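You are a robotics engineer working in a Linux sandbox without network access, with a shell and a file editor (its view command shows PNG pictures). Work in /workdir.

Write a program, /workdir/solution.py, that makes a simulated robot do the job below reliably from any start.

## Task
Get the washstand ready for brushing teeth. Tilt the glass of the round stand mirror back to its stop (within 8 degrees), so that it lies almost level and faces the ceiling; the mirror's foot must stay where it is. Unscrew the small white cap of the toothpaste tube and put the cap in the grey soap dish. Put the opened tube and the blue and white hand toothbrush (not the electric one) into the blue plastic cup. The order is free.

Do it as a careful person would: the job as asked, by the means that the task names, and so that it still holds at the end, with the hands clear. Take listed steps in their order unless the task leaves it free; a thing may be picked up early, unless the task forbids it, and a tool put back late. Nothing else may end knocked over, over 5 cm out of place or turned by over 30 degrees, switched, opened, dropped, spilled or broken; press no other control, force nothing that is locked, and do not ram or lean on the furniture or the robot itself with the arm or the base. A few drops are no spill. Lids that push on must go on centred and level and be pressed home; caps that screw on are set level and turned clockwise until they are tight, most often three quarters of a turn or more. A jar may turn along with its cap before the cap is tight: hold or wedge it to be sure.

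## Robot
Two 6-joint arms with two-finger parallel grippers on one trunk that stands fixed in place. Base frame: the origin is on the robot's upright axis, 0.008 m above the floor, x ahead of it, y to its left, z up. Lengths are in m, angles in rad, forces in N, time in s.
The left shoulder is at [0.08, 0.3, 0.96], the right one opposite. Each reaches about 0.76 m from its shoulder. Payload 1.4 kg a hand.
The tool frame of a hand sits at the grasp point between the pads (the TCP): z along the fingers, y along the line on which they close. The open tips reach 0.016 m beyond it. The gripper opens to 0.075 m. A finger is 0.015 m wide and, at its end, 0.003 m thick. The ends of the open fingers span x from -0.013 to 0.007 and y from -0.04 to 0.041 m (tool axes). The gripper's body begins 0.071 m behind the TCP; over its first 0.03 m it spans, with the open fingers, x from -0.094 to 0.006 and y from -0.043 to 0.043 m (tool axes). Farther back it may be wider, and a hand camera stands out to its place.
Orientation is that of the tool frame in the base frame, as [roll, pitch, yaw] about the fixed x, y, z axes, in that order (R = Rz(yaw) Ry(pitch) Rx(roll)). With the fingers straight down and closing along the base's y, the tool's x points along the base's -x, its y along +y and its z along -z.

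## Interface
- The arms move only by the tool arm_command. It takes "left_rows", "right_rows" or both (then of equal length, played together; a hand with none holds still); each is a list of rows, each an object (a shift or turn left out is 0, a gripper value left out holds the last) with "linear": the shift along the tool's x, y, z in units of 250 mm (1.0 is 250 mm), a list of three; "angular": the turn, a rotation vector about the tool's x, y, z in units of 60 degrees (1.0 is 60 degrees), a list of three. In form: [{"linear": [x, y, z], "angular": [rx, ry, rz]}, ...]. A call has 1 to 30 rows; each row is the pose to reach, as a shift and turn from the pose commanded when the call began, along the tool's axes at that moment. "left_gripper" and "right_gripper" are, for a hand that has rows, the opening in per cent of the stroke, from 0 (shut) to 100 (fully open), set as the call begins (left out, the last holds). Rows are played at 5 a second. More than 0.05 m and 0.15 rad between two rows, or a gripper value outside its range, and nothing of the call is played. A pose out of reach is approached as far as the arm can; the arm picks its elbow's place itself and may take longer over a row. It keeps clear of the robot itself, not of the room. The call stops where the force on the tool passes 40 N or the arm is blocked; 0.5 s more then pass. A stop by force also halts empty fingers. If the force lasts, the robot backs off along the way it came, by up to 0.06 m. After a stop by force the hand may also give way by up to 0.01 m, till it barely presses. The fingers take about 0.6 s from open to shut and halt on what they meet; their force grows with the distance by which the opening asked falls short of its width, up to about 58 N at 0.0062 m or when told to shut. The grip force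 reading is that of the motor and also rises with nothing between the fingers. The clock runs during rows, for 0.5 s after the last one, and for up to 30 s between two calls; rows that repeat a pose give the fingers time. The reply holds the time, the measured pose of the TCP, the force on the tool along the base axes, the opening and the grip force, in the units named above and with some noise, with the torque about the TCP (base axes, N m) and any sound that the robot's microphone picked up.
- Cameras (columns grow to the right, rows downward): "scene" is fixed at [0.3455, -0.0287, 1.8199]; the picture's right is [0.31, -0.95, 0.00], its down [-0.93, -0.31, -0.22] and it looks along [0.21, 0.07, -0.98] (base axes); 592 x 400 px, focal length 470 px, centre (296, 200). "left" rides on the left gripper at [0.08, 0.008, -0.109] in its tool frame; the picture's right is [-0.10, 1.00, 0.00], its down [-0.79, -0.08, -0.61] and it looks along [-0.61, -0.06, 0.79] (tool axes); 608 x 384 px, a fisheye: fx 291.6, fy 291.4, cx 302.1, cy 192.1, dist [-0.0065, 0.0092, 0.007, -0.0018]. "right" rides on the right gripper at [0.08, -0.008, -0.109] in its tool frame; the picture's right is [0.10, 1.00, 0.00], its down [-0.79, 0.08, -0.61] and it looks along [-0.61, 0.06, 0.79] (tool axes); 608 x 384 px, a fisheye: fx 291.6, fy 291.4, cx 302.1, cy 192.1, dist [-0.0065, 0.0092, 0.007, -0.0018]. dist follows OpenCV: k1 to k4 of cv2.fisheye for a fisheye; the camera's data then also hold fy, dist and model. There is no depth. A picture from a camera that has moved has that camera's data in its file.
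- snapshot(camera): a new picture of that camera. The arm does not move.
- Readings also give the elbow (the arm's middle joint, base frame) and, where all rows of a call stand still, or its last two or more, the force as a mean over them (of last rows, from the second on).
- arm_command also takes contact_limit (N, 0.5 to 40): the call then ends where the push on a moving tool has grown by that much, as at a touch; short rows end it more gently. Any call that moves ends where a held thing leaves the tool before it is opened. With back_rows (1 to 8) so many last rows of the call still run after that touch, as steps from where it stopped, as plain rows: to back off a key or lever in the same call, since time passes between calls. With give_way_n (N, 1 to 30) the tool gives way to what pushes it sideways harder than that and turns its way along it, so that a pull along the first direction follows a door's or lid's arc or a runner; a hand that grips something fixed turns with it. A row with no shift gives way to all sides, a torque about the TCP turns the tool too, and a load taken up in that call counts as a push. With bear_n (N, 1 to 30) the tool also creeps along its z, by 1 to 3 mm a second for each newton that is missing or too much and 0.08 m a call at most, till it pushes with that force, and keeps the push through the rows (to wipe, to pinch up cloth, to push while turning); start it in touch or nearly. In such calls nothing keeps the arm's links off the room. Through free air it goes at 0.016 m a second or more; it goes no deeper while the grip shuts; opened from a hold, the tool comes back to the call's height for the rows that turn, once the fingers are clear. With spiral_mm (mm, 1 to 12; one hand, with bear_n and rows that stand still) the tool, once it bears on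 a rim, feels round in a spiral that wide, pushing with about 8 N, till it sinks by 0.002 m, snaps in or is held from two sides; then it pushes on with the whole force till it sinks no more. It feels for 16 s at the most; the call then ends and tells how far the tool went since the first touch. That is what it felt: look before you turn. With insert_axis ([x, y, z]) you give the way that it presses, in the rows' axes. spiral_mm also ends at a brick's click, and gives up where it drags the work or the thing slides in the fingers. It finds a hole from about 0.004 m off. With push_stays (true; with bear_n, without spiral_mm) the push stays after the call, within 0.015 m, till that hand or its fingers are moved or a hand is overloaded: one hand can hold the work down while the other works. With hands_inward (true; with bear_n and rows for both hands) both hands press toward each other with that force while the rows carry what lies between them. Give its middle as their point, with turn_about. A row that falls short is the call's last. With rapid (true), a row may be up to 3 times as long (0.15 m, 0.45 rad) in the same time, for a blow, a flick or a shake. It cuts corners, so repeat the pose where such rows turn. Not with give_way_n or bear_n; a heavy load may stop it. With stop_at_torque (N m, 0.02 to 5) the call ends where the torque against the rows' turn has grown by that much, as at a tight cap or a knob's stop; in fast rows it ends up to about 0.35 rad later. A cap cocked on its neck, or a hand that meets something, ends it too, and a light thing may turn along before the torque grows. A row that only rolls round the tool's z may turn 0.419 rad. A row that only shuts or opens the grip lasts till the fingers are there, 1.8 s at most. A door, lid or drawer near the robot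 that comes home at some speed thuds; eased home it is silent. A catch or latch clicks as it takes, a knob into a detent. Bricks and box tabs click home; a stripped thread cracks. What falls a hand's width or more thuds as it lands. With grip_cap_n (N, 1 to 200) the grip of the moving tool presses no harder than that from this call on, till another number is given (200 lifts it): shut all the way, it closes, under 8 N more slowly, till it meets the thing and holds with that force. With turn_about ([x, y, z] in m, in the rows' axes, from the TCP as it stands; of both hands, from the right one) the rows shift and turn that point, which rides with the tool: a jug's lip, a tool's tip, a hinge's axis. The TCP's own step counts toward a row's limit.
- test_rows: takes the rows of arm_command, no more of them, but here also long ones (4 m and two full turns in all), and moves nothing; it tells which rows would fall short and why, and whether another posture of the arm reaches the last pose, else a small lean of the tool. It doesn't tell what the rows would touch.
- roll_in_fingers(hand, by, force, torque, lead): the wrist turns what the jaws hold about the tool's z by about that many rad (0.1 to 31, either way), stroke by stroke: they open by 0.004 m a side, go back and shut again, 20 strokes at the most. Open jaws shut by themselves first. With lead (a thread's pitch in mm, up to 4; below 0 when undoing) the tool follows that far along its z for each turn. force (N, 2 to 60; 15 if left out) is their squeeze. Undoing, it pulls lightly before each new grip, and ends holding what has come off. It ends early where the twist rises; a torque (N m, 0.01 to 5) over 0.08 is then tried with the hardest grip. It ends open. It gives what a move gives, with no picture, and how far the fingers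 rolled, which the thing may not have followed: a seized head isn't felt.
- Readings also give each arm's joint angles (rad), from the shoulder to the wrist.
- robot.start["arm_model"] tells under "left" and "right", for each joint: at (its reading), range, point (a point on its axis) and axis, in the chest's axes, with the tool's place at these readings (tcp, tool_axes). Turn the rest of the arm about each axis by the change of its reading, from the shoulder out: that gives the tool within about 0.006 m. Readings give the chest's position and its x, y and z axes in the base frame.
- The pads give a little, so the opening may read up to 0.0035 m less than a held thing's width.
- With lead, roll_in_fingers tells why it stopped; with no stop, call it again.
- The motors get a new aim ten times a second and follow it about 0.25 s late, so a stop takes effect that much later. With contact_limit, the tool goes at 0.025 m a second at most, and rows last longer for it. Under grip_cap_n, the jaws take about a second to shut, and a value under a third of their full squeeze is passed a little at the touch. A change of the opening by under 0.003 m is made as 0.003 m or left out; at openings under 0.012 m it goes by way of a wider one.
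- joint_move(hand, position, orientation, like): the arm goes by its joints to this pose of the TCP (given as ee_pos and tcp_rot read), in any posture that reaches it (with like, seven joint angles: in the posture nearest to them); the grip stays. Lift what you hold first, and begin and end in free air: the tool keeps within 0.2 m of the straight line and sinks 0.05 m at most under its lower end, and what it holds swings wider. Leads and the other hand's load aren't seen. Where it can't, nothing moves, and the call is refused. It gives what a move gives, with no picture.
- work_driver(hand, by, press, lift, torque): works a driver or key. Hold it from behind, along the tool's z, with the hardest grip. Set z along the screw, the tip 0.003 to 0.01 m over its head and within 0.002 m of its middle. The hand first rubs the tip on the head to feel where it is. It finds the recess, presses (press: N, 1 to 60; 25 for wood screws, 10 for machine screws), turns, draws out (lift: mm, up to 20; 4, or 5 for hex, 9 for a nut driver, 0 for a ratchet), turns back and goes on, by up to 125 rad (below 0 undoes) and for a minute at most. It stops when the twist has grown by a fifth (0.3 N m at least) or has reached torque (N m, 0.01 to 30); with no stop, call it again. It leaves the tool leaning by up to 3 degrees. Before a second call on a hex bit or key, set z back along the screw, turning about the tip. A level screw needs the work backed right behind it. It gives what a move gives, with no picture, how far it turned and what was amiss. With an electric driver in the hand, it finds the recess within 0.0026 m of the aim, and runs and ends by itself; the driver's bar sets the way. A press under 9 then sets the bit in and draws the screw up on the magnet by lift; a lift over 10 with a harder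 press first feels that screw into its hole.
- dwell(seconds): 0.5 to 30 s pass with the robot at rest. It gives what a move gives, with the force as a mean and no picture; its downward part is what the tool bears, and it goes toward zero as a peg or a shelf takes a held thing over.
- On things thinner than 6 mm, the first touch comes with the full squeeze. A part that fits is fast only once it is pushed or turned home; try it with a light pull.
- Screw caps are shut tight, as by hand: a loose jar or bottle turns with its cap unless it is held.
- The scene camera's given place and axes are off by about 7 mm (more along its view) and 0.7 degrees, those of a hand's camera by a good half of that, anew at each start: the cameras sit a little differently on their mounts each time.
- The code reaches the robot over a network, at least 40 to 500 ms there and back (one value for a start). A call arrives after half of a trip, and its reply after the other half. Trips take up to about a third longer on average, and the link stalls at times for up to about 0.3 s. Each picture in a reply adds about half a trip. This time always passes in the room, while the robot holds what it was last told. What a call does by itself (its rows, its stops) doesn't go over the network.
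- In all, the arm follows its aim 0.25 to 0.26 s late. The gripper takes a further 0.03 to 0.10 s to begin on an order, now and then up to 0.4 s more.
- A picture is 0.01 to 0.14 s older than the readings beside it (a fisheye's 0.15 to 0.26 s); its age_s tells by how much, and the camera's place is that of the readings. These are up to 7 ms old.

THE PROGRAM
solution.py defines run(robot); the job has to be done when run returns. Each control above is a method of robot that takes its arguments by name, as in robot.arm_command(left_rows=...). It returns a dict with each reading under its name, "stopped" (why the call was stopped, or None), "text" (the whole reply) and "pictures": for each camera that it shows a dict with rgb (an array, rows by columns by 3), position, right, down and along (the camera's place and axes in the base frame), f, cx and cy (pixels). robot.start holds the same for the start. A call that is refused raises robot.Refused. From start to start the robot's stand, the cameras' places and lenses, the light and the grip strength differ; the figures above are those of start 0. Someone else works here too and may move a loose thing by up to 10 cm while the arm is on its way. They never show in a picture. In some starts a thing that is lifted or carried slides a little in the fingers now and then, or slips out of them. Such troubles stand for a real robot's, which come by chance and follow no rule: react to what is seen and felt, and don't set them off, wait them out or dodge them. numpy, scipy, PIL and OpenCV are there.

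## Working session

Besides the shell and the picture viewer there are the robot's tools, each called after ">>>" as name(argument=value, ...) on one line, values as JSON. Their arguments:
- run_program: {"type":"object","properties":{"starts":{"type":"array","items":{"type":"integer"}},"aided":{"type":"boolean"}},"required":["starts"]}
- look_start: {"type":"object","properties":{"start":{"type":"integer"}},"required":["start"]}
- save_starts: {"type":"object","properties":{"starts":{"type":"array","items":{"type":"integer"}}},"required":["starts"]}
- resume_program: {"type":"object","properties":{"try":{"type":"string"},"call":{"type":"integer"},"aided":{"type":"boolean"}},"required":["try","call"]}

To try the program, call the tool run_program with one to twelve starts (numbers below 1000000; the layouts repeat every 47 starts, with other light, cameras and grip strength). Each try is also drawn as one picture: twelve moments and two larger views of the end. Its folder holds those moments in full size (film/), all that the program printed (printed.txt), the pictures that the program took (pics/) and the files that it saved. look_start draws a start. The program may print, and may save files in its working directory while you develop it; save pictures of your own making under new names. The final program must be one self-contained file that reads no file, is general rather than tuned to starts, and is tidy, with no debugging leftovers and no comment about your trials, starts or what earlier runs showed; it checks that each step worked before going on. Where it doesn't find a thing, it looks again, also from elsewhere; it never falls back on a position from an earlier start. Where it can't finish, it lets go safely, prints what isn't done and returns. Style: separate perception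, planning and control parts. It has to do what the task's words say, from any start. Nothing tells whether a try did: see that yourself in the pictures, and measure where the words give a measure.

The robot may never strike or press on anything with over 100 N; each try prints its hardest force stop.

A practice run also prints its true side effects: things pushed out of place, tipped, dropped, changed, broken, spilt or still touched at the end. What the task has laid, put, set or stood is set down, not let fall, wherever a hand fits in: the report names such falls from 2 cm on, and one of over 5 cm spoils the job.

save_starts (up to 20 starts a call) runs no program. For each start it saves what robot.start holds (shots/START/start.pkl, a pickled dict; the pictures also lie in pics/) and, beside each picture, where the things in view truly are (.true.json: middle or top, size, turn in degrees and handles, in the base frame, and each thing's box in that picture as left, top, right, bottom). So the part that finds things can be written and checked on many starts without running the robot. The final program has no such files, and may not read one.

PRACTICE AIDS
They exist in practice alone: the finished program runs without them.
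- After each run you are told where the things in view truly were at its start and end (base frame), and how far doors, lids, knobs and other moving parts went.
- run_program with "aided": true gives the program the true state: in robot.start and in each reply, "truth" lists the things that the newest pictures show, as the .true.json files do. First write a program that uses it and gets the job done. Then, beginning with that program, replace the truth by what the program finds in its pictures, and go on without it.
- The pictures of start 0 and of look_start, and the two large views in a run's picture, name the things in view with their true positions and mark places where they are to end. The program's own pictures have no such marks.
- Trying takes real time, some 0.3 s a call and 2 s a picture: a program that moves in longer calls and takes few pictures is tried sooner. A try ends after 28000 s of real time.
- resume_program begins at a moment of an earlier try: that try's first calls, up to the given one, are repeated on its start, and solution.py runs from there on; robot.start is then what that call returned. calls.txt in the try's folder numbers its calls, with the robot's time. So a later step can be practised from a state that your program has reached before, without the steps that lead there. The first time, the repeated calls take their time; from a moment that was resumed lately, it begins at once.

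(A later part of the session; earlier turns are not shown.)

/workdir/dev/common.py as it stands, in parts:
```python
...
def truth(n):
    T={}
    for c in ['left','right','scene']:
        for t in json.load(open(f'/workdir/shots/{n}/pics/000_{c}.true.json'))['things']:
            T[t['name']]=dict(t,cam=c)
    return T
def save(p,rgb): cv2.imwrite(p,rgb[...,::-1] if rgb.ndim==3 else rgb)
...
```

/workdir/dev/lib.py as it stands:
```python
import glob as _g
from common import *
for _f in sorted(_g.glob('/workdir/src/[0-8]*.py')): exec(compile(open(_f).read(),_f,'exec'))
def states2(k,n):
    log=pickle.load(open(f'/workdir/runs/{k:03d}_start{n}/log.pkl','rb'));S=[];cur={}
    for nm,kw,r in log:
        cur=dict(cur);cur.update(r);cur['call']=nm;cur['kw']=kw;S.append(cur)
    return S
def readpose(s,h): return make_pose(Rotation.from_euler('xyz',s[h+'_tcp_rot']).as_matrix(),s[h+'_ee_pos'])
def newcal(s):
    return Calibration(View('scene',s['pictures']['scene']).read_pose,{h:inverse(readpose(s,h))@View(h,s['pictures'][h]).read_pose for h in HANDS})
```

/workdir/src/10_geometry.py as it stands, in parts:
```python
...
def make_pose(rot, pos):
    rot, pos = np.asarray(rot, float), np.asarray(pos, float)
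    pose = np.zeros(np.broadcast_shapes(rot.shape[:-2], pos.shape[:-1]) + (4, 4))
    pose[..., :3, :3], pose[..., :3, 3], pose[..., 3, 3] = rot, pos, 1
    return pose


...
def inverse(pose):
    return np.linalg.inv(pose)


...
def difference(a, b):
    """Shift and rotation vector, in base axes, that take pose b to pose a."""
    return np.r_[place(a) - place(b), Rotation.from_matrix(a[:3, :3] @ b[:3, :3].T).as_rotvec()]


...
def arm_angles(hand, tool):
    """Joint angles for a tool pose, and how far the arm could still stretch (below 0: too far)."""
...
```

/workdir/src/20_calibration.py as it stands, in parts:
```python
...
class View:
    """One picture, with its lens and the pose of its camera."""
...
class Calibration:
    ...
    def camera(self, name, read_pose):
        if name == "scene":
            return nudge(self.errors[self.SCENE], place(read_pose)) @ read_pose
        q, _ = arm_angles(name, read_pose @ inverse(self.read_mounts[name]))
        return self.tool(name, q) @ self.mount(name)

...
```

```bash
cd /workdir; cat dev/ctl0.py dev/ex2.py; cat dev/testcal3.py; cat dev/reg.py; cat dev/mosaic.py
```

```text
import pickle
from scipy.spatial.transform import Slerp
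np.set_printoptions(precision=4,suppress=True,linewidth=150)
class Arm:
    def __init__(s,bot,h):
        s.bot=bot;s.h=h;s.K=Kin(bot.model[h]);s.cp,s.cR=s.p,s.R
    @property
    def p(s): return np.array(s.bot.last[s.h+'_ee_pos'])
    @property
    def R(s): return Rot.from_euler('xyz',s.bot.last[s.h+'_tcp_rot']).as_matrix()
    @property
    def q(s): return np.array(s.bot.last[s.h+'_joint angles'])[J]
    def rows(s,poses):
        return [dict(linear=list(map(float,s.cR.T@(p-s.cp)/0.25)),angular=list(map(float,Rot.from_matrix(s.cR.T@R).as_rotvec()/(np.pi/3)))) for p,R in poses]
    def play(s,poses,grip=None,**kw):
        for i in range(0,len(poses),30):
            ch=poses[i:i+30]
            a={s.h+'_rows':s.rows(ch)}
            if grip is not None:a[s.h+'_gripper']=grip
            r=s.bot.call('arm_command',**a,**kw)
            if r['stopped']:
                print('STOP',r['stopped']);s.cp,s.cR=s.p,s.R;return r
            s.cp,s.cR=ch[-1]
        return r
    def move(s,p,R=None,step=0.03,astep=0.12,hold=0,**kw):
        R=s.cR if R is None else R;p=np.array(p,float)
        w=Rot.from_matrix(R@s.cR.T).as_rotvec()
        n=int(max(1,np.ceil(np.linalg.norm(p-s.cp)/step),np.ceil(np.linalg.norm(w)/astep)))
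        return s.play([(s.cp+(p-s.cp)*k/n,rv(w*k/n)@s.cR) for k in range(1,n+1)]+[(p,R)]*hold,**kw)
    def jmove(s,p,R,seed=None,**kw):
        q0,_,_=s.K.ik(s.cp,s.cR,s.q);q1,e,m=s.K.ik(np.array(p,float),R,q0 if seed is None else seed)
        if e>1e-3: print('IK err',e)
        n=int(np.ceil(np.abs(q1-q0).max()/0.07))+1
        return s.play([s.K.fk(q0+(q1-q0)*k/n) for k in range(1,n+1)],**kw)
    def settle(s,p,R,n=2):
        for _ in range(n):
            s.move(s.cp+(p-s.p),R@s.R.T@s.cR)
    def show(s,tag=''):
        L=s.bot.last
        print(tag,'t',L['clock'],s.h,'p',s.p,'err mm',(s.p-s.cp)*1000,'deg',np.degrees(Rot.from_matrix(s.R@s.cR.T).as_rotvec()).round(1),'F',L[s.h+'_contact_force'],'T',L[s.h+'_ft_torque'],'w',L[s.h+'_gripper_width'],L[s.h+'_grasp_force'],'q',s.q)
class Bot:
    def __init__(s,robot):
        s.r=robot;s.last=dict(robot.start);s.model=robot.start.get('arm_model');s.log=[('start',{},robot.start)]
        s.L=Arm(s,'left');s.R=Arm(s,'right')
    def call(s,name,**kw):
        r=getattr(s.r,name)(**kw);s.last.update(r);s.log.append((name,kw,r));return r
    def snap(s,c): return s.call('snapshot',camera=c)['pictures'][c]
    def dump(s): pickle.dump(s.log,open('log.pkl','wb'))
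HP=np.array([[x,sy*y,z] for sy in(-1,1) for x,y,z in [(0.005,0.04,0.016),(-0.1,0.07,-0.05),(0.005,0.07,-0.05),(0.1,0.02,-0.116),(-0.094,0.05,-0.1),(-0.11,0.06,-0.2),(0.02,0.06,-0.2)]])
def run(robot):
    b=Bot(robot);L,R=b.L,b.R
    T={t['name']:t for t in robot.start['truth']}
    piv=np.array(T['tilting mirror glass']['pivot']);ax=np.array(T['tilting mirror glass']['axis']);zt=piv[2]-0.118
    rng=np.random.default_rng(int(piv[0]*1e4))
    def ok(A,q):
        p,Rm=A.K.fk(q);P=p+HP@Rm.T
        near=np.linalg.norm(P[:,:2]-piv[:2],axis=1)<0.16
        s=1 if A is L else -1
        return (P[:,2]>zt+np.where(near,0.225,0.135)).all() and (P[:,1]*s>-0.08).all() and (P[:,0]>0.22).all()
    park=frame([1,0,-0.8],[0,1,0])
    for A,s in((L,1),(R,-1)):
        A.move([0.38,0.3*s,0.98],frame([0.3,0,-1],[0,1,0]));A.jmove([0.38,0.42*s,1.12],park)
    b.snap('scene')
    for A,s in((L,1),(R,-1)):
        qp=A.q;q=qp
        for k in range(24):
            while 1:
                n=rng.uniform([-0.3,-0.2,0.5,-1.2,0.3,-1.9],[0.8,1.2,2.4,1.3,2.6,1.9]);p,Rm=A.K.fk(n)
                c=p+Rm@[0.08,0,-0.109];d=Rm@[-0.25,0,0.97]
                if d[2]>-0.55 or c[2]>zt+0.33:continue
                h=c+d*(zt-c[2])/d[2]
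                if not(piv[0]-0.03<h[0]<piv[0]+0.25 and piv[1]-0.7<h[1]<piv[1]+0.2):continue
                if all(ok(A,q+(n-q)*t) for t in np.linspace(0.1,1,15)) and (k<23 or all(ok(A,qp+(n-qp)*t) for t in np.linspace(0.1,1,15))):break
            q0,_,_=A.K.ik(A.cp,A.cR,q);m=int(np.ceil(np.abs(n-q0).sum()/0.14))+1
            ps=[A.K.fk(q0+(n-q0)*j/200) for j in range(1,201)];rows=[];lp,lR=A.cp,A.cR
            for j,(pp,RR) in enumerate(ps):
                if j==199 or np.linalg.norm(pp-lp)>0.04 or Rot.from_matrix(RR@lR.T).magnitude()>0.12:rows.append((pp,RR));lp,lR=pp,RR
            A.play(rows+[rows[-1]]*2);q=n;b.snap(A.h)
        A.jmove([0.38,0.42*s,1.12],park,seed=qp)
    # mirror
    f=np.cross(ax,[0,0,1]);Rm=frame(f*1.1-[0,0,1],ax);up=np.array([0,0,1.])
    def tip(a,r,off):
        a=np.radians(a);u=up*np.cos(a)+f*np.sin(a);nn=-f*np.cos(a)+up*np.sin(a)
        return piv+u*r+nn*off-Rm[:,2]*0.016+[0,0,0.011]
    L.jmove(tip(0,0.15,0.1),Rm,grip=25);L.move(tip(0,0.05,0.04));L.show();b.snap('left')
    for a in range(0,96,10):
        r=L.move(tip(a,0.05,0.006),step=0.004);L.show(a);b.snap('left')
        print([(t['name'],t['centre'],t.get('now'),t.get('tilt')) for t in b.last['truth'] if 'mirror' in t['name']])
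    L.move(L.cp+[-0.06,0,0.06]);L.move(L.cp+[-0.12,0,0.0]);b.snap('left');b.snap('scene')
    b.dump()
from lib import *
import sys
for n in range(3):
    S=states2(5,n);cal=newcal(S[0]);cal.errors=np.load(f'cal5_{n}.npy')
    sc=View('scene',[s for s in S if s['kw'].get('camera')=='scene'][0]['pictures']['scene'])
    if not os.path.exists(f'm5_{n}.pkl'):
        M=[]
        for h in HANDS:
            prev=None
            for s in [s for s in S if s['kw'].get('camera')==h][:24]:
                v=View(h,s['pictures'][h]);v.pose=cal.camera(h,v.read_pose);sc.pose=cal.camera('scene',sc.read_pose)
                q=arm_angles(h,readpose(s,h))[0];d=np.zeros(6) if prev is None else np.sign(q-prev);prev=q
                try: M.append((h,v.read_pose,q,d,*VeinMatcher(sc,v,cal.counter).pairs(np.diag(np.r_[[0.004]*3,[0.01]*3]**2))))
                except StepFailed as e: print(e)
        pickle.dump(M,open(f'm5_{n}.pkl','wb'))
    M=pickle.load(open(f'm5_{n}.pkl','rb'))
    sp,ss=cal._camera_slopes('scene',cal.scene_read_pose)
    def rad(r,g):
        t=np.arccos(r[:,2:]);t2=t+g(t);return np.c_[unit(r[:,:2])*np.sin(t2),np.cos(t2)]
    B=[]
    for h,rp,q,d,hr,sr,w in M:
        p,sl=cal._camera_slopes(h,rp);a,f=hit_level(p,hr,cal.counter);b,g=hit_level(sp,sr,cal.counter)
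        W=lambda x:np.einsum('kij,kj->ki',w,x[:,:2]).ravel()
        own=(w@f).reshape(-1,6);D=own@sl-(w@g).reshape(-1,6)@ss;X={};D=D-np.outer(W(a-b),ss[2])/(sp[2,3]-cal.counter)
        X['sf']=(-W(hit_level(sp,rad(sr,lambda t:1e-4*np.sin(t)*np.cos(t)),cal.counter)[0]-b)[:,None]/1e-4,0.02)
        X['sk']=(-W(hit_level(sp,rad(sr,lambda t:1e-4*t**3),cal.counter)[0]-b)[:,None]/1e-4,0.05)
        two=lambda A:np.hstack([A*(h=='left'),A*(h=='right')])
        X['hf']=(two(W(hit_level(p,rad(hr,lambda t:1e-4*t),cal.counter)[0]-a)[:,None]/1e-4),0.02)
        X['hk']=(two(W(hit_level(p,rad(hr,lambda t:1e-4*t**3),cal.counter)[0]-a)[:,None]/1e-4),0.02)
        Jq=own@sl[:,cal.ARM[h]][:,6:12]
        X['back']=(Jq*d,0.005);X['gain']=(two(Jq*(q-[0.2,0.5,1.5,0.5,1.57,0])),0.01);X['sag']=((Jq*arm_sag(q))[:,[1,3,4]],1.0)
        X['sin2']=(two(np.hstack([Jq*np.sin(2*q),Jq*np.cos(2*q)])),0.003)
        T,Jn,_=arm_chain(h,q);X['len']=(two(np.stack([own[:,:3]@unit(Jn[i+1]-Jn[i]) for i in range(3)],-1)),0.003)
        B.append((W(a-b),own,D,X))
    for extra in [[],['back','len'],['back','gain'],['back','sag'],['back','hf'],['back']]:
        sig=np.r_[cal.DOUBT,np.concatenate([[B[0][3][e][1]]*B[0][3][e][0].shape[1] for e in extra]+[[]])]
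        N=np.diag(sig**-2);pl=np.zeros(len(sig));pl[:43]=-cal.errors/cal.DOUBT**2;c=(cal.errors**2/cal.DOUBT**2).sum();Ds=[]
        for m,own,D,X in B:
            D=np.hstack([D]+[X[e][0] for e in extra]+[m[:,None]]);Ds.append(D);H=(D-own@np.linalg.solve(own.T@own+np.diag(cal.POSE_NOISE**-2),own.T@D)).T@D
            N+=H[:-1,:-1];pl-=H[:-1,-1];c+=H[-1,-1]
        x=np.linalg.solve(N,pl);E=np.array([np.linalg.lstsq(b[1],D@np.r_[x,1],rcond=None)[0] for b,D in zip(B,Ds)])
        print(n,extra,'cost %.0f'%(c-pl@x),(E.std(0)*np.r_[[1000]*3,[57.3]*3]).round(2),(x[43:]*1000).round(1) if len(x)<65 else '')

    if n==0: print((E[:24,:3]*1000).round(1).T)
    cal.errors+=x[:43];D=pickle.load(open(f'tc_5_{n}.pkl','rb'))
    E={h:np.array([difference(cal.camera(h,View(h,S[r['i']]['pictures'][h]).read_pose)@inverse(cal.read_mounts[h]),make_pose(r['cam'].R,r['cam'].pos)@inverse(cal.read_mounts[h])) for r in D if r['h']==h and r['good']/r['n']>0.44])*np.r_[[1000]*3,[57.3]*3] for h in HANDS}
    print(n,'z %.1f'%((cal.counter-truth(n)['plastic cup']['foot_top_z'][0])*1000),*[f'{h[0]} {np.median(E[h],0).round(1)} {(1.48*np.median(np.abs(E[h]-np.median(E[h],0)),0)).round(1)}' for h in HANDS])
    np.save(f'cal5b_{n}.npy',cal.errors)
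from common import *;from cam import *;from kin import *
import copy
from mosaic import stand
def blur(a,s): return cv2.GaussianBlur(a,(0,0),s)
def skew(v): return np.cross(np.eye(3),v[...,None,:]) if v.ndim>1 else np.cross(np.eye(3),v)
def plain(rgb,erode):
    f=blur(rgb.astype(np.float32),1.0);g=f.mean(-1);top=np.percentile(g,80)
    wb=np.median(f[g>top*0.9],0);f=f/wb;sat=(f.max(-1)-f.min(-1))/(f.mean(-1)+0.02)
    return cv2.erode(((g>0.6*top)&(sat<0.13)&(rgb.max(-1)<253)).astype(np.uint8),np.ones((erode,erode)),borderValue=0)
class Grid:
    def __init__(s,x0,y0,nx,ny,res,z):
        s.res=res;s.z=z;gx,gy=np.meshgrid(x0+res*np.arange(nx),y0+res*np.arange(ny),indexing='ij');s.P=np.stack([gx,gy,0*gx+z],-1)
def veins(c,G,s1,s2):
    if not hasattr(c,'m'): c.m=plain(c.rgb,3 if c.k is None else 7);c.l=blur(np.log(c.rgb.astype(np.float32).mean(-1)+1),0.3 if c.k is None else 1.0)
    uv=c.proj(G.P).astype(np.float32)
    m=cv2.remap(c.m,uv,None,cv2.INTER_NEAREST).astype(np.float32)
    m*=np.linalg.norm(G.P-c.pos,axis=-1)<3.2*(c.pos[2]-G.z)
    l=cv2.remap(c.l,uv,None,cv2.INTER_LINEAR)*m
    b=(blur(l,s1)/(blur(m,s1)+1e-4)-blur(l,s2)/(blur(m,s2)+1e-4))*m
    return np.tanh(b/0.025),m
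def maps(c,G,ref,rm,s1,s2,P,rad,step):
    b,m=veins(c,G,s1,s2);cov=cv2.blur(m*rm,(2*P+1,2*P+1));W=[];C=[];e=P+rad
    for i in range(e,b.shape[0]-e,step):
        for j in range(e,b.shape[1]-e,step):
            if cov[i,j]>0.55:
                C.append(cv2.matchTemplate(ref[i-e:i+e+1,j-e:j+e+1],b[i-P:i+P+1,j-P:j+P+1],cv2.TM_CCORR_NORMED));W.append(G.P[i,j])
    return np.array(W),np.array(C)
def jac(c,W,about):
    d=W-c.pos;Pj=np.zeros((len(W),2,3));Pj[:,0,0]=Pj[:,1,1]=1;Pj[:,:,2]=-d[:,:2]/d[:,2:]
    return np.concatenate([Pj,-Pj@skew(W-about)],-1)
def moved(c,x,about):
    c=copy.copy(c);r=rv(x[3:]);c.pos=about+x[:3]+r@(c.pos-about);c.R=r@c.R;return c
def register(c,G,refs,about,sig=np.r_[[0.012]*3,[0.05]*3]):
    rng=np.random.default_rng(0);veins(c,G,1,2)
    for rad,sc in ((26,1),(10,0.35)):
        W,C=maps(c,G,*refs[0],1.5,6,14,rad,12)
        if len(W)<10:return None
        Jm=jac(c,W,about)/G.res;mu=np.zeros(6);S=np.diag((sig*sc)**2);C=np.maximum(C,0)**2;k=np.arange(len(W))
        for it in range(6):
            X=rng.multivariate_normal(mu,S,6000 if it==0 else 1000);d=np.rint((X@Jm.reshape(-1,6).T).reshape(len(X),-1,2)).astype(int)+rad
            ins=((d>=0)&(d<=2*rad)).all(-1);d=np.clip(d,0,2*rad)
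            s=(C[k,d[...,0],d[...,1]]*ins).sum(1)-0.05*((X/sig/sc)**2).sum(1)
            top=X[np.argsort(-s)[:25]];mu=top[0];S=np.cov(top.T)+np.diag((sig*0.02)**2)
        c=moved(c,mu,about);about=about+mu[:3]
    for rad in (4,3):
        W,C=maps(c,G,*refs[1],0.8,4,10,rad,8)
        if len(W)<10:return None
        k=np.arange(len(W));a,b=np.unravel_index(C[:,1:-1,1:-1].reshape(len(W),-1).argmax(1),(2*rad-1,)*2);a+=1;b+=1
        v=lambda i,j:C[k,a+i,b+j]
        g=np.stack([v(1,0)-v(-1,0),v(0,1)-v(0,-1)],-1)/2;xy=(v(1,1)+v(-1,-1)-v(1,-1)-v(-1,1))/4
        H=-np.stack([v(1,0)+v(-1,0)-2*v(0,0),xy,xy,v(0,1)+v(0,-1)-2*v(0,0)],-1).reshape(-1,2,2)
        ev,U=np.linalg.eigh(H);ev=np.maximum(ev,0.01);d=np.stack([a,b],-1)-rad+np.einsum('kij,kj->ki',U,np.clip(np.einsum('kij,ki->kj',U,g)/ev,-1,1))
        ok=v(0,0)>0.45
        if ok.sum()<8:return None
        Lw=(np.sqrt(ev/(1.05-v(0,0))[:,None]*12)[:,:,None]*U.transpose(0,2,1))[ok]
        A=Lw@jac(c,W[ok],about)/G.res;y=(Lw@d[ok][...,None])[...,0];x=np.zeros(6)
        for it in range(10):
            w=1/(1+((y-A@x)**2).sum(1)/(16 if it<3 else 4));I=np.einsum('k,kij,kil->jl',w,A,A)
            x=np.linalg.solve(I+np.diag(1/sig**2),np.einsum('k,kij,ki->j',w,A,y))
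        c=moved(c,x,about);about=about+x[:3]
    return dict(cam=c,tcp=about,info=I/6,n=len(W),good=w.sum(),res=np.median(np.abs(y-A@x)))
def mosaic_refs(n,G):
    o,R=stand(truth(n));M=np.load('/workdir/dev/mosaic2.npz');out=[]
    uv=((((G.P-o)@R)[...,:2]-[-0.2,-0.85])/0.001)[...,::-1].astype(np.float32)
    m=cv2.remap(cv2.erode((M['ref']!=0).astype(np.uint8),np.ones((7,7))),uv.copy(),None,cv2.INTER_NEAREST).astype(np.float32)
    for s in (2.5,0.3): out.append((np.tanh(cv2.remap(blur(M['ref'],s),uv.copy(),None,cv2.INTER_LINEAR)/0.02)*m,m))
    return out
def states2(k,n):
    log=pickle.load(open(f'/workdir/runs/{k:03d}_start{n}/log.pkl','rb'));S=[];cur={}
    for nm,kw,r in log:
        cur=dict(cur);cur.update(r);cur['call']=nm;cur['kw']=kw;S.append(cur)
    return S
if __name__=='__main__':
    import sys,time
    k=int(sys.argv[1])
    for n in map(int,sys.argv[2:]):
        o,_=stand(truth(n));G=Grid(0.33,-0.7,380,700,0.002,o[2]);refs=mosaic_refs(n,G);out=[];t0=time.time()
        for i,s in enumerate(states2(k,n)):
            h=s['kw'].get('camera')
            if h not in('left','right'):continue
            c0=Cam(s['pictures'][h]);p=np.array(s[h+'_ee_pos']);Rt=Rot.from_euler('xyz',s[h+'_tcp_rot']).as_matrix()
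            r=register(c0,G,refs,p)
            if r is None: continue
            w=Rot.from_matrix(r['cam'].R@c0.R.T).as_rotvec();dp=r['tcp']-p;sd=np.sqrt(np.diag(np.linalg.inv(r['info'])))
            r['cam'].rgb=r['cam'].m=r['cam'].l=None
            out.append(dict(r,i=i,h=h,p=p,R=Rt,err=np.r_[dp,w],q=np.array(s[h+'_joint angles'])[J],F=s[h+'_contact_force'],T=s[h+'_ft_torque']))
            if n==1 and i%6==1 or n==1 and i%6==0:print(i,h[0],r['n'],'%.0f %.2f'%(r['good'],r['res']),'sd %.1f %.1f'%(sd[:3].max()*1000,np.degrees(sd[3:].max())),'base',(dp*1000).round(1),np.degrees(w).round(1),'tool',(dp@Rt*1000).round(1),np.degrees(w@Rt).round(1),out[-1]['q'].round(1))
        print(n,len(out),time.time()-t0,np.sort([r['good']/r['n'] for r in out]).round(2))
        pickle.dump(out,open(f'tc_{k}_{n}.pkl','wb'))
from common import *;from cam import *;from kin import *
def stand(T):
    m=np.array(T['stand mirror']['centre']);c=np.array(T['plastic cup']['centre']);d=(m-c)[:2]
    yaw=np.arctan2(d[1],d[0])-np.radians(96.51-1.85)
    zt=np.mean([T[k]['foot_top_z'][0] for k in ['stand mirror','plastic cup','soap dish']])
    return np.r_[m[:2],zt],rv([0,0,yaw])
X0,Y0,RES=-0.2,-0.85,0.001
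gx,gy=np.meshgrid(X0+RES*np.arange(800),Y0+RES*np.arange(1300),indexing='ij');G=np.stack([gx,gy,0*gx],-1)
def warp(c,o,R,G=G):
    uv=c.proj(o+G@R.T).astype(np.float32)
    im=cv2.remap(c.rgb,uv[...,0],uv[...,1],cv2.INTER_CUBIC)
    return im
def band(im,s1=1.5,s2=10):
    g=im.astype(np.float32).mean(-1);med=np.percentile(g[g>20],70)
    sat=(im.max(-1).astype(np.float32)-im.min(-1))/(g+1)
    m=cv2.erode(((g>0.55*med)&(sat<0.28)&(g<250)).astype(np.uint8),np.ones((9,9))).astype(np.float32)
    l=np.log(g+1)*m
    B=lambda a,s:cv2.GaussianBlur(a,(0,0),s)
    return np.clip((B(l,s1)/(B(m,s1)+1e-3)-B(l,s2)/(B(m,s2)+1e-3))*m,-0.06,0.06),m
def register(c,o,R,ref,rads=(40,10,4),P=32,verbose=False):
    c=Cam(dict(position=c.pos,right=c.R[:,0],down=c.R[:,1],along=c.R[:,2],f=c.f[0],fy=c.f[1],cx=c.c[0],cy=c.c[1],dist=c.k,rgb=c.rgb))
    for rad in rads:
        b,m=band(warp(c,o,R));A=[];Bp=[]
        for i in range(P+rad,800-P-rad,20):
            for j in range(P+rad,1300-P-rad,20):
                if m[i-P:i+P,j-P:j+P].mean()<0.6:continue
                W=o+R@G[i,j]
                if c.k is not None and np.linalg.norm(W-c.pos)>3*(c.pos[2]-o[2]):continue
                r=cv2.matchTemplate(ref[i-P-rad:i+P+rad,j-P-rad:j+P+rad],b[i-P:i+P,j-P:j+P],cv2.TM_CCORR_NORMED)
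                a,d=np.unravel_index(r.argmax(),r.shape)
                if r[a,d]<0.4 or min(a,d)==0 or max(a,d)==2*rad:continue
                da=0.5*(r[a-1,d]-r[a+1,d])/(r[a-1,d]+r[a+1,d]-2*r[a,d]);dd=0.5*(r[a,d-1]-r[a,d+1])/(r[a,d-1]+r[a,d+1]-2*r[a,d])
                A.append(c.ray_c(c.proj(W)));Bp.append(o+R@(G[i,j]+RES*np.array([a+da-rad,d+dd-rad,0])))
        if len(A)<8:return None,0,9
        A=np.array(A);Bp=np.array(Bp)
        def res(x):
            d=A@(rv(x[3:])@c.R).T;p=c.pos+x[:3]
            return np.r_[((p+d*((o[2]-p[2])/d[:,2:]))-Bp)[:,:2].ravel()*1000,x[:3]*20]
        x=least_squares(res,np.zeros(6),loss='cauchy',f_scale=rad/4).x
        r=least_squares(res,x,loss='cauchy',f_scale=max(0.7,rad/10));x=r.x
        c.R=rv(x[3:])@c.R;c.pos=c.pos+x[:3]
    return c,len(A),np.median(np.abs(r.fun))
if __name__=='__main__':
    D=[]
    for n in range(60):
        T=truth(n);o,R=stand(T);D.append([Cam(start(n)['pictures']['scene']),o,R])
        if n<6:print(n,[((np.array(T[k]['centre'])-o)@R).round(4) for k in ['toothpaste tube','toothpaste tube cap','spare toothbrush','plastic cup','soap dish']])
    C0=[d[0] for d in D]
    ref=band(warp(*D[21]))[0]
    for it in range(2):
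        S=0;W=0;I=0;IW=0;E=[]
        for d,c0 in zip(D,C0):
            c,k,e=register(*d,ref,rads=(40,6) if it==0 else (6,3))
            if c is None or e>1:print('bad',k,e);continue
            d[0]=c;im=warp(*d);b,m=band(im);S=S+b;W=W+m;v=(im.max(-1)>0)[...,None];I=I+im*1.0;IW=IW+v
            Q=np.array([[0,0,0],[0,-0.5,0],[0.3,-0.25,0]]);Pw=d[1]+Q@d[2].T
            E.append(((c0.on_z(c.proj(Pw),d[1][2])-Pw)@d[2])[:,:2].ravel()*1000)
        ref=(S/(W+1)).astype(np.float32);print(np.mean(E,0),np.std(E,0),np.abs(E-np.mean(E,0)).max(0))
    np.savez('mosaic.npz',ref=ref,rgb=(I/(IW+1e-3)).astype(np.uint8),E=E)
    save('/workdir/pics/z.png',np.vstack([(I/(IW+1e-3)).astype(np.uint8)[:600][::-1,::-1],np.dstack([np.clip(128+ref*3000,0,255).astype(np.uint8)[:600][::-1,::-1]]*3)]))
```

View /workdir/start0/pics/000_scene.png

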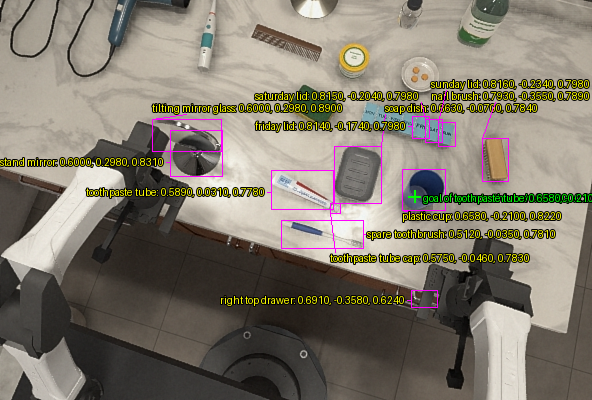

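```bash
cd /workdir/dev; python3 -c "
from lib import *
import json
print(json.dumps(truth(0),indent=None)[:5000])
S=states2(5,0)
print(S[0]['text'][:1500])
print(S[5]['text'][:1500])
"
```

```text
{"tilting mirror glass": {"name": "tilting mirror glass", "centre": [0.6, 0.298, 0.89], "handles": [[0.6, 0.298, 0.956]], "moves": "turns", "axis": [-0.03, 1.0, 0.0], "pivot": [0.6, 0.298, 0.89], "now": 0.0, "shut_open": [0.0, 80.0], "box": [152, 119, 221, 151], "cam": "scene"}, "spare toothbrush": {"name": "spare toothbrush", "centre": [0.512, -0.035, 0.781], "size": [0.19, 0.015, 0.017], "yaw": -88.0, "tilt": 0, "foot_top_z": [0.772, 0.789], "handles": [[0.51, 0.003, 0.777]], "box": [281, 220, 363, 248], "cam": "scene"}, "plastic cup": {"name": "plastic cup", "centre": [0.658, -0.21, 0.822], "size": [0.074, 0.072, 0.1], "yaw": -178.0, "tilt": 0, "foot_top_z": [0.772, 0.872], "box": [402, 169, 445, 210], "cam": "scene"}, "toothpaste tube": {"name": "toothpaste tube", "centre": [0.589, 0.031, 0.778], "size": [0.037, 0.02, 0.158], "yaw": 169.0, "tilt": 86, "foot_top_z": [0.763, 0.793], "box": [271, 170, 333, 209], "cam": "scene"}, "stand mirror": {"name": "stand mirror", "centre": [0.6, 0.298, 0.831], "size": [0.112, 0.162, 0.118], "yaw": -178.0, "tilt": 0, "foot_top_z": [0.772, 0.891], "box": [170, 130, 222, 176], "cam": "scene"}, "toothpaste tube cap": {"name": "toothpaste tube cap", "centre": [0.575, -0.046, 0.783], "size": [0.018, 0.018, 0.017], "yaw": 169.0, "tilt": 86, "foot_top_z": [0.773, 0.792], "box": [330, 203, 340, 213], "cam": "scene"}, "soap dish": {"name": "soap dish", "centre": [0.663, -0.07, 0.784], "size": [0.125, 0.09, 0.024], "yaw": -178.0, "tilt": 0, "foot_top_z": [0.772, 0.796], "box": [334, 146, 381, 203], "cam": "scene"}, "right top drawer": {"name": "right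 top drawer", "centre": [0.691, -0.358, 0.624], "handles": [[0.453, -0.365, 0.65]], "moves": "slides", "axis": [-1.0, -0.03, 0.0], "now": 0.0, "shut_open": [0.0, 0.38], "box": [411, 290, 437, 307], "cam": "scene"}, "nail brush": {"name": "nail brush", "centre": [0.793, -0.355, 0.789], "size": [0.095, 0.036, 0.034], "yaw": -158.0, "tilt": 0, "foot_top_z": [0.772, 0.806], "box": [482, 138, 508, 181], "cam": "scene"}, "sunday lid": {"name": "sunday lid", "centre": [0.816, -0.234, 0.798], "handles": [[0.793, -0.235, 0.798]], "moves": "turns", "axis": [-0.03, 1.0, 0.0], "pivot": [0.841, -0.233, 0.798], "now": -0.0, "shut_open": [0.0, 115.0], "box": [438, 122, 455, 146], "cam": "scene"}, "saturday lid": {"name": "saturday lid", "centre": [0.815, -0.204, 0.798], "handles": [[0.792, -0.205, 0.798]], "moves": "turns", "axis": [-0.03, 1.0, 0.0], "pivot": [0.84, -0.203, 0.798], "now": -0.0, "shut_open": [0.0, 115.0], "box": [425, 119, 442, 142], "cam": "scene"}, "friday lid": {"name": "friday lid", "centre": [0.814, -0.174, 0.798], "handles": [[0.791, -0.175, 0.798]], "moves": "turns", "axis": [-0.03, 1.0, 0.0], "pivot": [0.839, -0.173, 0.798], "now": -0.0, "shut_open": [0.0, 115.0], "box": [412, 116, 429, 138], "cam": "scene"}}
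clock: 0.0
left_ee_pos: [0.397, 0.2996, 0.884]
left_tcp_rot: [3.135, 0.002, 3.132]
left_contact_force: [0.8, 0.0, 0.1]
left_ft_torque: [0.01, 0.05, 0.01]
left_gripper_width: 0.0749
left_grasp_force: 0.1
left_joint angles: [0.005, 0.466, 0.0, 1.632, 1.042, 1.578, -0.003]
left_elbow: [0.199, 0.299, 1.196]
right_ee_pos: [0.3985, -0.3011, 0.8844]
right_tcp_rot: [3.138, 0.007, 3.142]
right_contact_force: [-0.1, -0.2, 0.7]
right_ft_torque: [0.02, 0.0, -0.01]
right_gripper_width: 0.0749
right_grasp_force: 0.0
right_joint angles: [-0.005, 0.466, 0.0, 1.628, 1.038, 1.566, -0.005]
right_elbow: [0.199, -0.301, 1.196]
chest position: [-0.0001, -0.0, 0.96]
chest axes: [[1.0, 0.0, 0.0], [0.0, 1.0, 0.0], [0.0, 0.0, 1.0]]
taken
```

```bash
cd /workdir/dev; cat > t1.py <<'E'
from lib import *
for n in range(3):
    S=states2(5,n);cal=newcal(S[0])
    for h in HANDS:
        L=[];prev=None;cmd=readpose(S[0],h);lag=[]
        for s in S[1:]:
            if h+'_rows' in s['kw']:
                P=[cmd@make_pose(Rotation.from_rotvec(np.array(r['angular'])*np.pi/3).as_matrix(),np.array(r['linear'])*.25) for r in s['kw'][h+'_rows']]
                q0=arm_angles(h,cmd)[0];cmd=P[-1]
                if s['stopped']:cmd=readpose(s,h);continue
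                qc=arm_angles(h,cmd)[0];q=arm_angles(h,readpose(s,h))[0]
                lag.append((qc-q,qc-q0,q))
            if s['kw'].get('camera')==h and len(L)<24:
                v=View(h,s['pictures'][h]);q=arm_angles(h,readpose(s,h))[0]
                jr=np.array(s[h+'_joint angles'])[[0,1,3,4,5,6]]
                if h=='left': jr=jr*[-1,1,1,1,-1,-1]+[0,0,0,0,np.pi,0]
                L.append(np.r_[difference(inverse(readpose(s,h))@v.read_pose,cal.read_mounts[h])*1000,q[2],(jr-q)*1000,s['pictures'][h]['age_s']])
        L=np.array(L)
        if n==0 and h=='left':print(L.round(1))
        print(n,h,L.mean(0).round(1),L.std(0).round(1))
        e,d,q=map(np.array,zip(*lag[3:28]))
        out=[]
        for j in range(6):
            ok=np.abs(d[:,j])>0.05;A=np.c_[np.sign(d[ok,j]),np.ones(ok.sum())];x=np.linalg.lstsq(A,e[ok,j],rcond=None)[0];out.append([*x,np.std(e[ok,j]-A@x)])
        print((np.array(out).T*1000).round(1).tolist())
E
python3 t1.py
```

```text
[[-0.2 -0.1  0.3  1.  -1.  -1.   1.7 -1.  -0.3  0.7 -0.3 -0.6  1.   0.2]
 [-0.4  0.2  0.  -0.5  2.1 -1.3  2.1  1.3  0.3  0.3  0.2  1.3  0.8  0.2]
 [-0.2 -0.2 -0.6  0.2  2.1 -1.   1.4  0.8 -0.5 -0.6  1.8  0.8 -1.1  0.2]
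 [ 0.   0.2 -0.1  1.6  0.6 -1.4  1.7 -0.8  0.7  1.7 -1.   1.3 -0.6  0.2]
 [-0.3  0.1 -0.1 -0.8 -2.5 -1.   1.5 -0.5  0.2  1.6 -1.5 -1.2 -1.2  0.2]
 [-0.1  0.1  0.   1.8 -0.4 -0.8  1.7 -0.5 -0.1  1.1 -2.1  0.2  0.8  0.2]
 [-0.2 -0.2 -0.3  0.3 -0.7 -0.8  1.6 -1.   0.2 -0.9  1.5 -1.2 -0.8  0.2]
 [-0.   0.1 -0.  -0.1 -3.2 -0.7  1.5  0.  -1.2  1.6 -1.2  0.3 -0.1  0.2]
 [-0.2  0.1 -0.4 -3.  -2.4 -0.8  0.6  0.2 -1.7  2.8 -1.8 -0.   0.7  0.2]
 [-0.1  0.   0.  -0.5 -2.3 -0.7  1.5 -1.4 -0.   0.1  0.1 -0.  -0.2  0.2]
 [-0.4 -0.2  0.  -3.7 -1.4 -1.4  1.7 -0.8 -0.5  1.7 -1.7 -0.4  0.   0.2]
 [-0.2  0.4  0.1 -0.6 -2.2 -1.1  1.6  0.4  1.1 -1.1 -0.   0.1 -0.7  0.2]
 [-0.   0.1 -0.   1.3 -1.7 -0.5  0.7  0.6 -3.3  6.4 -3.7 -0.1  0.1  0.2]
 [ 0.1  0.2  0.  -1.5 -3.5 -0.9  1.   1.2  1.  -0.7  0.1  0.4 -1.4  0.2]
 [-0.3 -0.2  0.   0.6 -2.3 -1.6  1.6 -0.4 -0.3 -0.9  0.3  1.   0.1  0.2]
 [-0.1 -0.1 -0.5 -1.9 -2.6 -0.2  1.6 -1.7 -0.9  2.2  0.2 -0.4  0.3  0.2]
 [-0.2 -0.1  0.  -0.3 -3.8 -1.2  1.5 -0.4 -0.3  1.1 -0.4 -0.8 -0.1  0.2]
 [-0.1  0.1 -0.2 -1.2 -3.1 -1.4  1.6 -0.2  0.1  1.3 -1.3  1.5 -0.3  0.2]
 [-0.   0.4  0.1 -0.4 -2.8  0.2  1.8  0.4  1.   0.3 -0.4  1.   0.2  0.2]
 [-0.4  0.4 -0.2  1.9  2.8 -0.4  1.9  1.7 -0.9  0.2 -0.5  2.2  2.   0.2]
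 [-0.2  0.3 -0.3 -0.3  2.1 -1.4  1.2  0.7 -1.4  1.  -0.1 -0.1 -0.8  0.2]
 [-0.1  0.1 -0.3 -0.   1.7 -0.7  1.5 -1.1 -0.1 -0.5  1.3 -1.3 -0.   0.2]
 [-0.2  0.   0.2  0.7 -2.8 -0.9  1.1 -0.3  0.5 -0.4 -0.2  0.5 -0.6  0.2]
 [ 0.1 -0.   0.1  1.1  0.3 -0.3  1.4 -0.1 -1.8  2.  -1.  -1.4 -1.   0.2]]
0 left [-0.2  0.1 -0.1 -0.2 -1.1 -0.9  1.5 -0.1 -0.3  0.9 -0.5  0.1 -0.1  0.2] [0.1 0.2 0.2 1.4 2.  0.4 0.3 0.9 1.  1.6 1.2 0.9 0.8 0. ]
[[3.1, 12.1, 10.0, 8.2, 6.9, 3.9], [0.7, -0.2, -1.5, -0.3, 1.2, 1.6], [2.3, 5.5, 7.8, 5.7, 3.5, 3.1]]
0 right [ 0.1  0.3 -0.2 -0.   0.4 -2.2  1.5 -0.1 -0.1 -0.1 -0.2  0.2  0.1  0.2] [0.1 0.1 0.1 1.2 2.1 0.8 0.5 0.6 0.9 1.7 1.2 0.9 0.8 0. ]
[[2.6, 11.6, 6.7, 6.7, 6.6, 4.6], [0.8, -0.4, 0.0, -0.7, 1.2, -0.2], [2.2, 3.5, 6.6, 5.7, 2.9, 2.3]]
1 left [-0.2 -0.  -0.  -0.   0.4  1.   1.5 -0.1  0.1 -0.2 -0.  -0.1 -0.2  0.2] [0.2 0.2 0.2 0.7 0.7 0.5 0.4 0.7 0.8 1.5 1.3 0.9 0.8 0. ]
[[3.9, 10.5, 8.3, 5.1, 6.6, 5.0], [0.6, -1.6, 0.1, 0.9, -0.8, 0.7], [2.9, 5.0, 7.3, 6.1, 3.0, 3.0]]
1 right [ 0.1 -0.2  0.1 -0.3  0.1  0.3  1.4  0.   0.1 -0.  -0.2 -0.   0.1  0.2] [0.2 0.2 0.2 0.8 0.5 0.7 0.4 0.8 0.8 1.6 1.4 1.  1.  0. ]
[[3.2, 9.9, 4.9, 4.7, 6.6, 5.3], [-0.9, -3.3, 5.5, -3.6, -0.1, 0.5], [3.3, 6.5, 13.2, 7.6, 3.1, 2.9]]
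2 left [-0.3 -0.1 -0.1 -1.3  0.4 -0.   1.4  0.3 -0.3  0.3 -0.   0.3  0.   0.2] [0.2 0.2 0.1 0.9 0.9 0.6 0.3 0.7 1.3 1.3 1.5 0.9 1.2 0. ]
[[3.2, 10.8, 6.5, 6.4, 5.0, 5.8], [-0.1, 1.5, -3.2, -0.5, -0.6, -0.4], [2.0, 2.4, 3.4, 4.0, 1.9, 1.9]]
2 right [-0.1  0.4 -0.2 -1.1 -0.7  1.1  1.3  0.2 -0.2  0.3 -0.5  0.3  0.2  0.2] [0.2 0.2 0.2 0.7 0.7 0.5 0.4 0.6 1.  2.  1.6 0.9 0.8 0. ]
[[3.2, 12.1, 7.3, 5.9, 6.0, 4.6], [-0.7, 0.3, -1.4, -1.4, -1.6, 1.5], [1.3, 3.7, 6.1, 5.3, 2.9, 2.1]]
```

```bash
cd /workdir/dev; cat > t2.py <<'E'
from lib import *
for n in range(3):
  S=states2(5,n);cal=newcal(S[0]);D=pickle.load(open(f'tc_5_{n}.pkl','rb'))
  cal.errors[6]=truth(n)['plastic cup']['foot_top_z'][0]-0.78
  for h in HANDS:
    R=[r for r in D if r['h']==h and r['good']/r['n']>0.44][:24]
    V=[View(h,S[r['i']]['pictures'][h]) for r in R]
    def E(x):
        cal.errors[cal.ARM[h]]=x
        return np.array([difference(cal.camera(h,v.read_pose),make_pose(r['cam'].R,r['cam'].pos)) for r,v in zip(R,V)])
    x=least_squares(lambda x:np.r_[(E(x)/np.r_[[0.0007]*3,[0.002]*3]).ravel(),x/cal.ARM_DOUBT],np.zeros(18),loss='linear').x
    e=E(x)*1000;print(n,h,(x*1000).round(1),e.std(0).round(1))
    if n==0 and h=='left':
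        for r,k in zip(R,e):print(r['i'],r['n'],int(r['good']),k.round(1),r['q'].round(2),r['F'])
  np.save(f'caltrue_{n}.npy',cal.errors)
E
python3 t2.py
```

```text
0 left [ 21.2   0.7 -11.4  -0.5  -4.7   0.3   0.6   0.5 -31.1 134.9   8.2  21.4  -2.7   2.1  -0.1   1.2   4.8   5.7] [3.  1.8 0.8 1.7 2.9 3.9]
7 1387 796 [-1.5 -0.9  0.   0.6  1.2 -0.4] [0.52 0.04 1.65 0.81 1.81 0.32] [-1.2, 1.6, -0.2]
9 729 431 [0.5 0.9 0.5 0.1 0.2 1.4] [ 0.15 -0.09  2.06  0.46  1.58  1.52] [3.4, -2.1, 1.2]
11 802 448 [-1.1 -1.  -1.4  2.4 -0.1 -3.5] [0.35 0.48 1.35 0.9  1.74 1.34] [-3.6, 1.7, -1.0]
13 1307 795 [-2.5 -1.3  1.2 -1.5  0.3 -3.7] [0.39 0.02 1.67 0.69 1.64 0.78] [3.9, -0.1, 0.7]
15 999 502 [-1.7 -0.2  0.3  1.   2.3 -5.2] [ 0.57  0.22  1.46  1.04  1.89 -0.32] [-3.0, 2.3, -3.1]
17 1183 707 [-0.9  1.3  0.5  1.  -1.8  2.1] [ 0.53 -0.    1.66  1.03  2.16  0.71] [2.9, -2.0, 1.8]
19 1197 703 [-1.1 -0.6 -0.1 -0.4 -0.5 -4.6] [0.66 0.19 1.63 0.95 2.11 0.34] [-1.5, 2.3, -1.6]
23 761 512 [10.6  6.3 -0.6 -1.7 -9.3 11.3] [ 0.46  0.95  0.62  1.06  1.8  -1.54] [-2.3, 0.8, 0.3]
25 724 408 [-1.7 -2.9  0.2 -1.7 -0.9 -3.3] [ 0.74  0.46  1.51  0.71  2.15 -0.42] [3.3, -3.8, 1.0]
27 730 537 [-1.2 -0.3 -0.9 -1.6 -0.6  0.6] [ 0.67  0.44  1.7   0.73  2.13 -1.66] [1.7, -1.8, 0.5]
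31 1207 762 [ 7.2  2.  -0.2 -4.4 -0.7  8.2] [0.56 0.74 0.72 1.16 1.31 0.28] [-5.4, 2.0, -1.8]
33 728 486 [-2.6  0.  -0.3  0.9 -0.7  0.6] [ 0.54  0.64  1.    1.16  1.74 -1.11] [1.8, -0.9, -0.1]
35 843 488 [-0.2  1.3  0.3 -0.9 -0.7 -2.4] [ 0.55  0.22  1.61  1.02  2.31 -0.21] [3.1, -3.4, 0.7]
37 671 383 [-1.2 -1.5 -1.7 -0.6 -0.9 -5.1] [ 0.69  0.35  1.61  0.97  2.45 -0.69] [-2.2, 0.7, 0.5]
39 784 405 [-0.9  1.  -0.5 -0.6 -2.2  0.1] [ 0.46  0.26  1.55  0.88  2.05 -0.6 ] [0.2, -0.3, -3.3]
41 741 464 [-2.1 -2.3  0.1 -0.5 -0.4 -3.3] [ 0.59  0.21  1.64  0.7   1.98 -0.99] [2.7, -1.9, 1.6]
43 748 333 [-2.1 -0.8  0.8  0.5  2.5 -0.7] [-0.26  0.01  1.78  0.94  1.03 -1.29] [3.9, 0.7, 1.9]
45 979 536 [-1.3 -0.3  0.2  3.5 -0.3 -1.4] [ 0.3  -0.18  1.91  0.85  1.81  1.11] [4.0, -0.5, 2.1]
47 920 511 [-2.5  1.  -1.9  1.4 -1.6 -2.3] [0.6  0.4  1.22 1.18 1.9  1.76] [-3.6, 2.5, -2.6]
49 947 571 [ 0.1 -0.8  0.  -1.7 -1.2  3.7] [0.55 0.4  1.53 0.36 1.83 1.57] [2.6, -1.5, 2.2]
53 935 581 [ 0.1 -1.8  0.5 -3.   2.5  1.2] [0.41 0.57 1.36 0.52 1.01 1.  ] [4.7, -2.3, 0.1]
106 525 282 [ 2.3  0.6  1.1 -1.   6.5 -3.5] [0.02 0.27 1.75 0.27 1.6  0.03] [-1.6, -1.0, 2.7]
108 460 266 [1.8 0.  1.  0.8 5.  0.1] [0.02 0.4  1.6  0.31 1.6  0.03] [-10.0, -0.4, -2.7]
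110 417 251 [ 1.6  0.4  1.   0.8  4.3 -0.4] [0.02 0.43 1.55 0.33 1.6  0.03] [-6.7, 0.1, -1.0]
0 right [ 12.4  -3.5  -2.8  -4.3 -19.9  -0.1  -0.2  10.2  -0.4  55.2 -14.2  12.7  -0.6  -0.4  -4.3  -3.1   4.4   3.9] [0.6 0.9 0.6 1.2 1.5 2. ]
1 left [-12.2  -5.4  -3.7  -2.1  -0.6  -1.2  -2.6  -8.1  -9.3 -37.7 -34.6  34.3   2.4  -5.7  -0.6  -3.6  -0.4  -1.6] [0.5 0.8 0.5 1.  1.  2.7]
1 right [-10.6  -5.3   1.6   0.1  -7.3   2.9   6.6   2.3   1.9 -52.8   8.6  58.7   3.1   0.8   2.9  -6.4  -0.3  -1.7] [0.6 0.9 0.5 1.4 1.3 2.9]
2 left [   7.1    2.7   -4.2   -2.5   -4.9   -2.5   -5.5   -7.7    1.4   32.   -19.8 -103.3    1.3   -0.7   -0.1   -3.6    4.1    1.4] [0.5 0.7 0.5 1.7 1.1 2.8]
2 right [ -2.4  -2.8   0.6   0.4 -10.5   2.    4.4   0.8   2.9  -8.7  17.5  61.    0.    4.5   0.2   1.4  -3.6  -2.3] [0.5 0.8 0.5 1.5 1.2 2.8]
```

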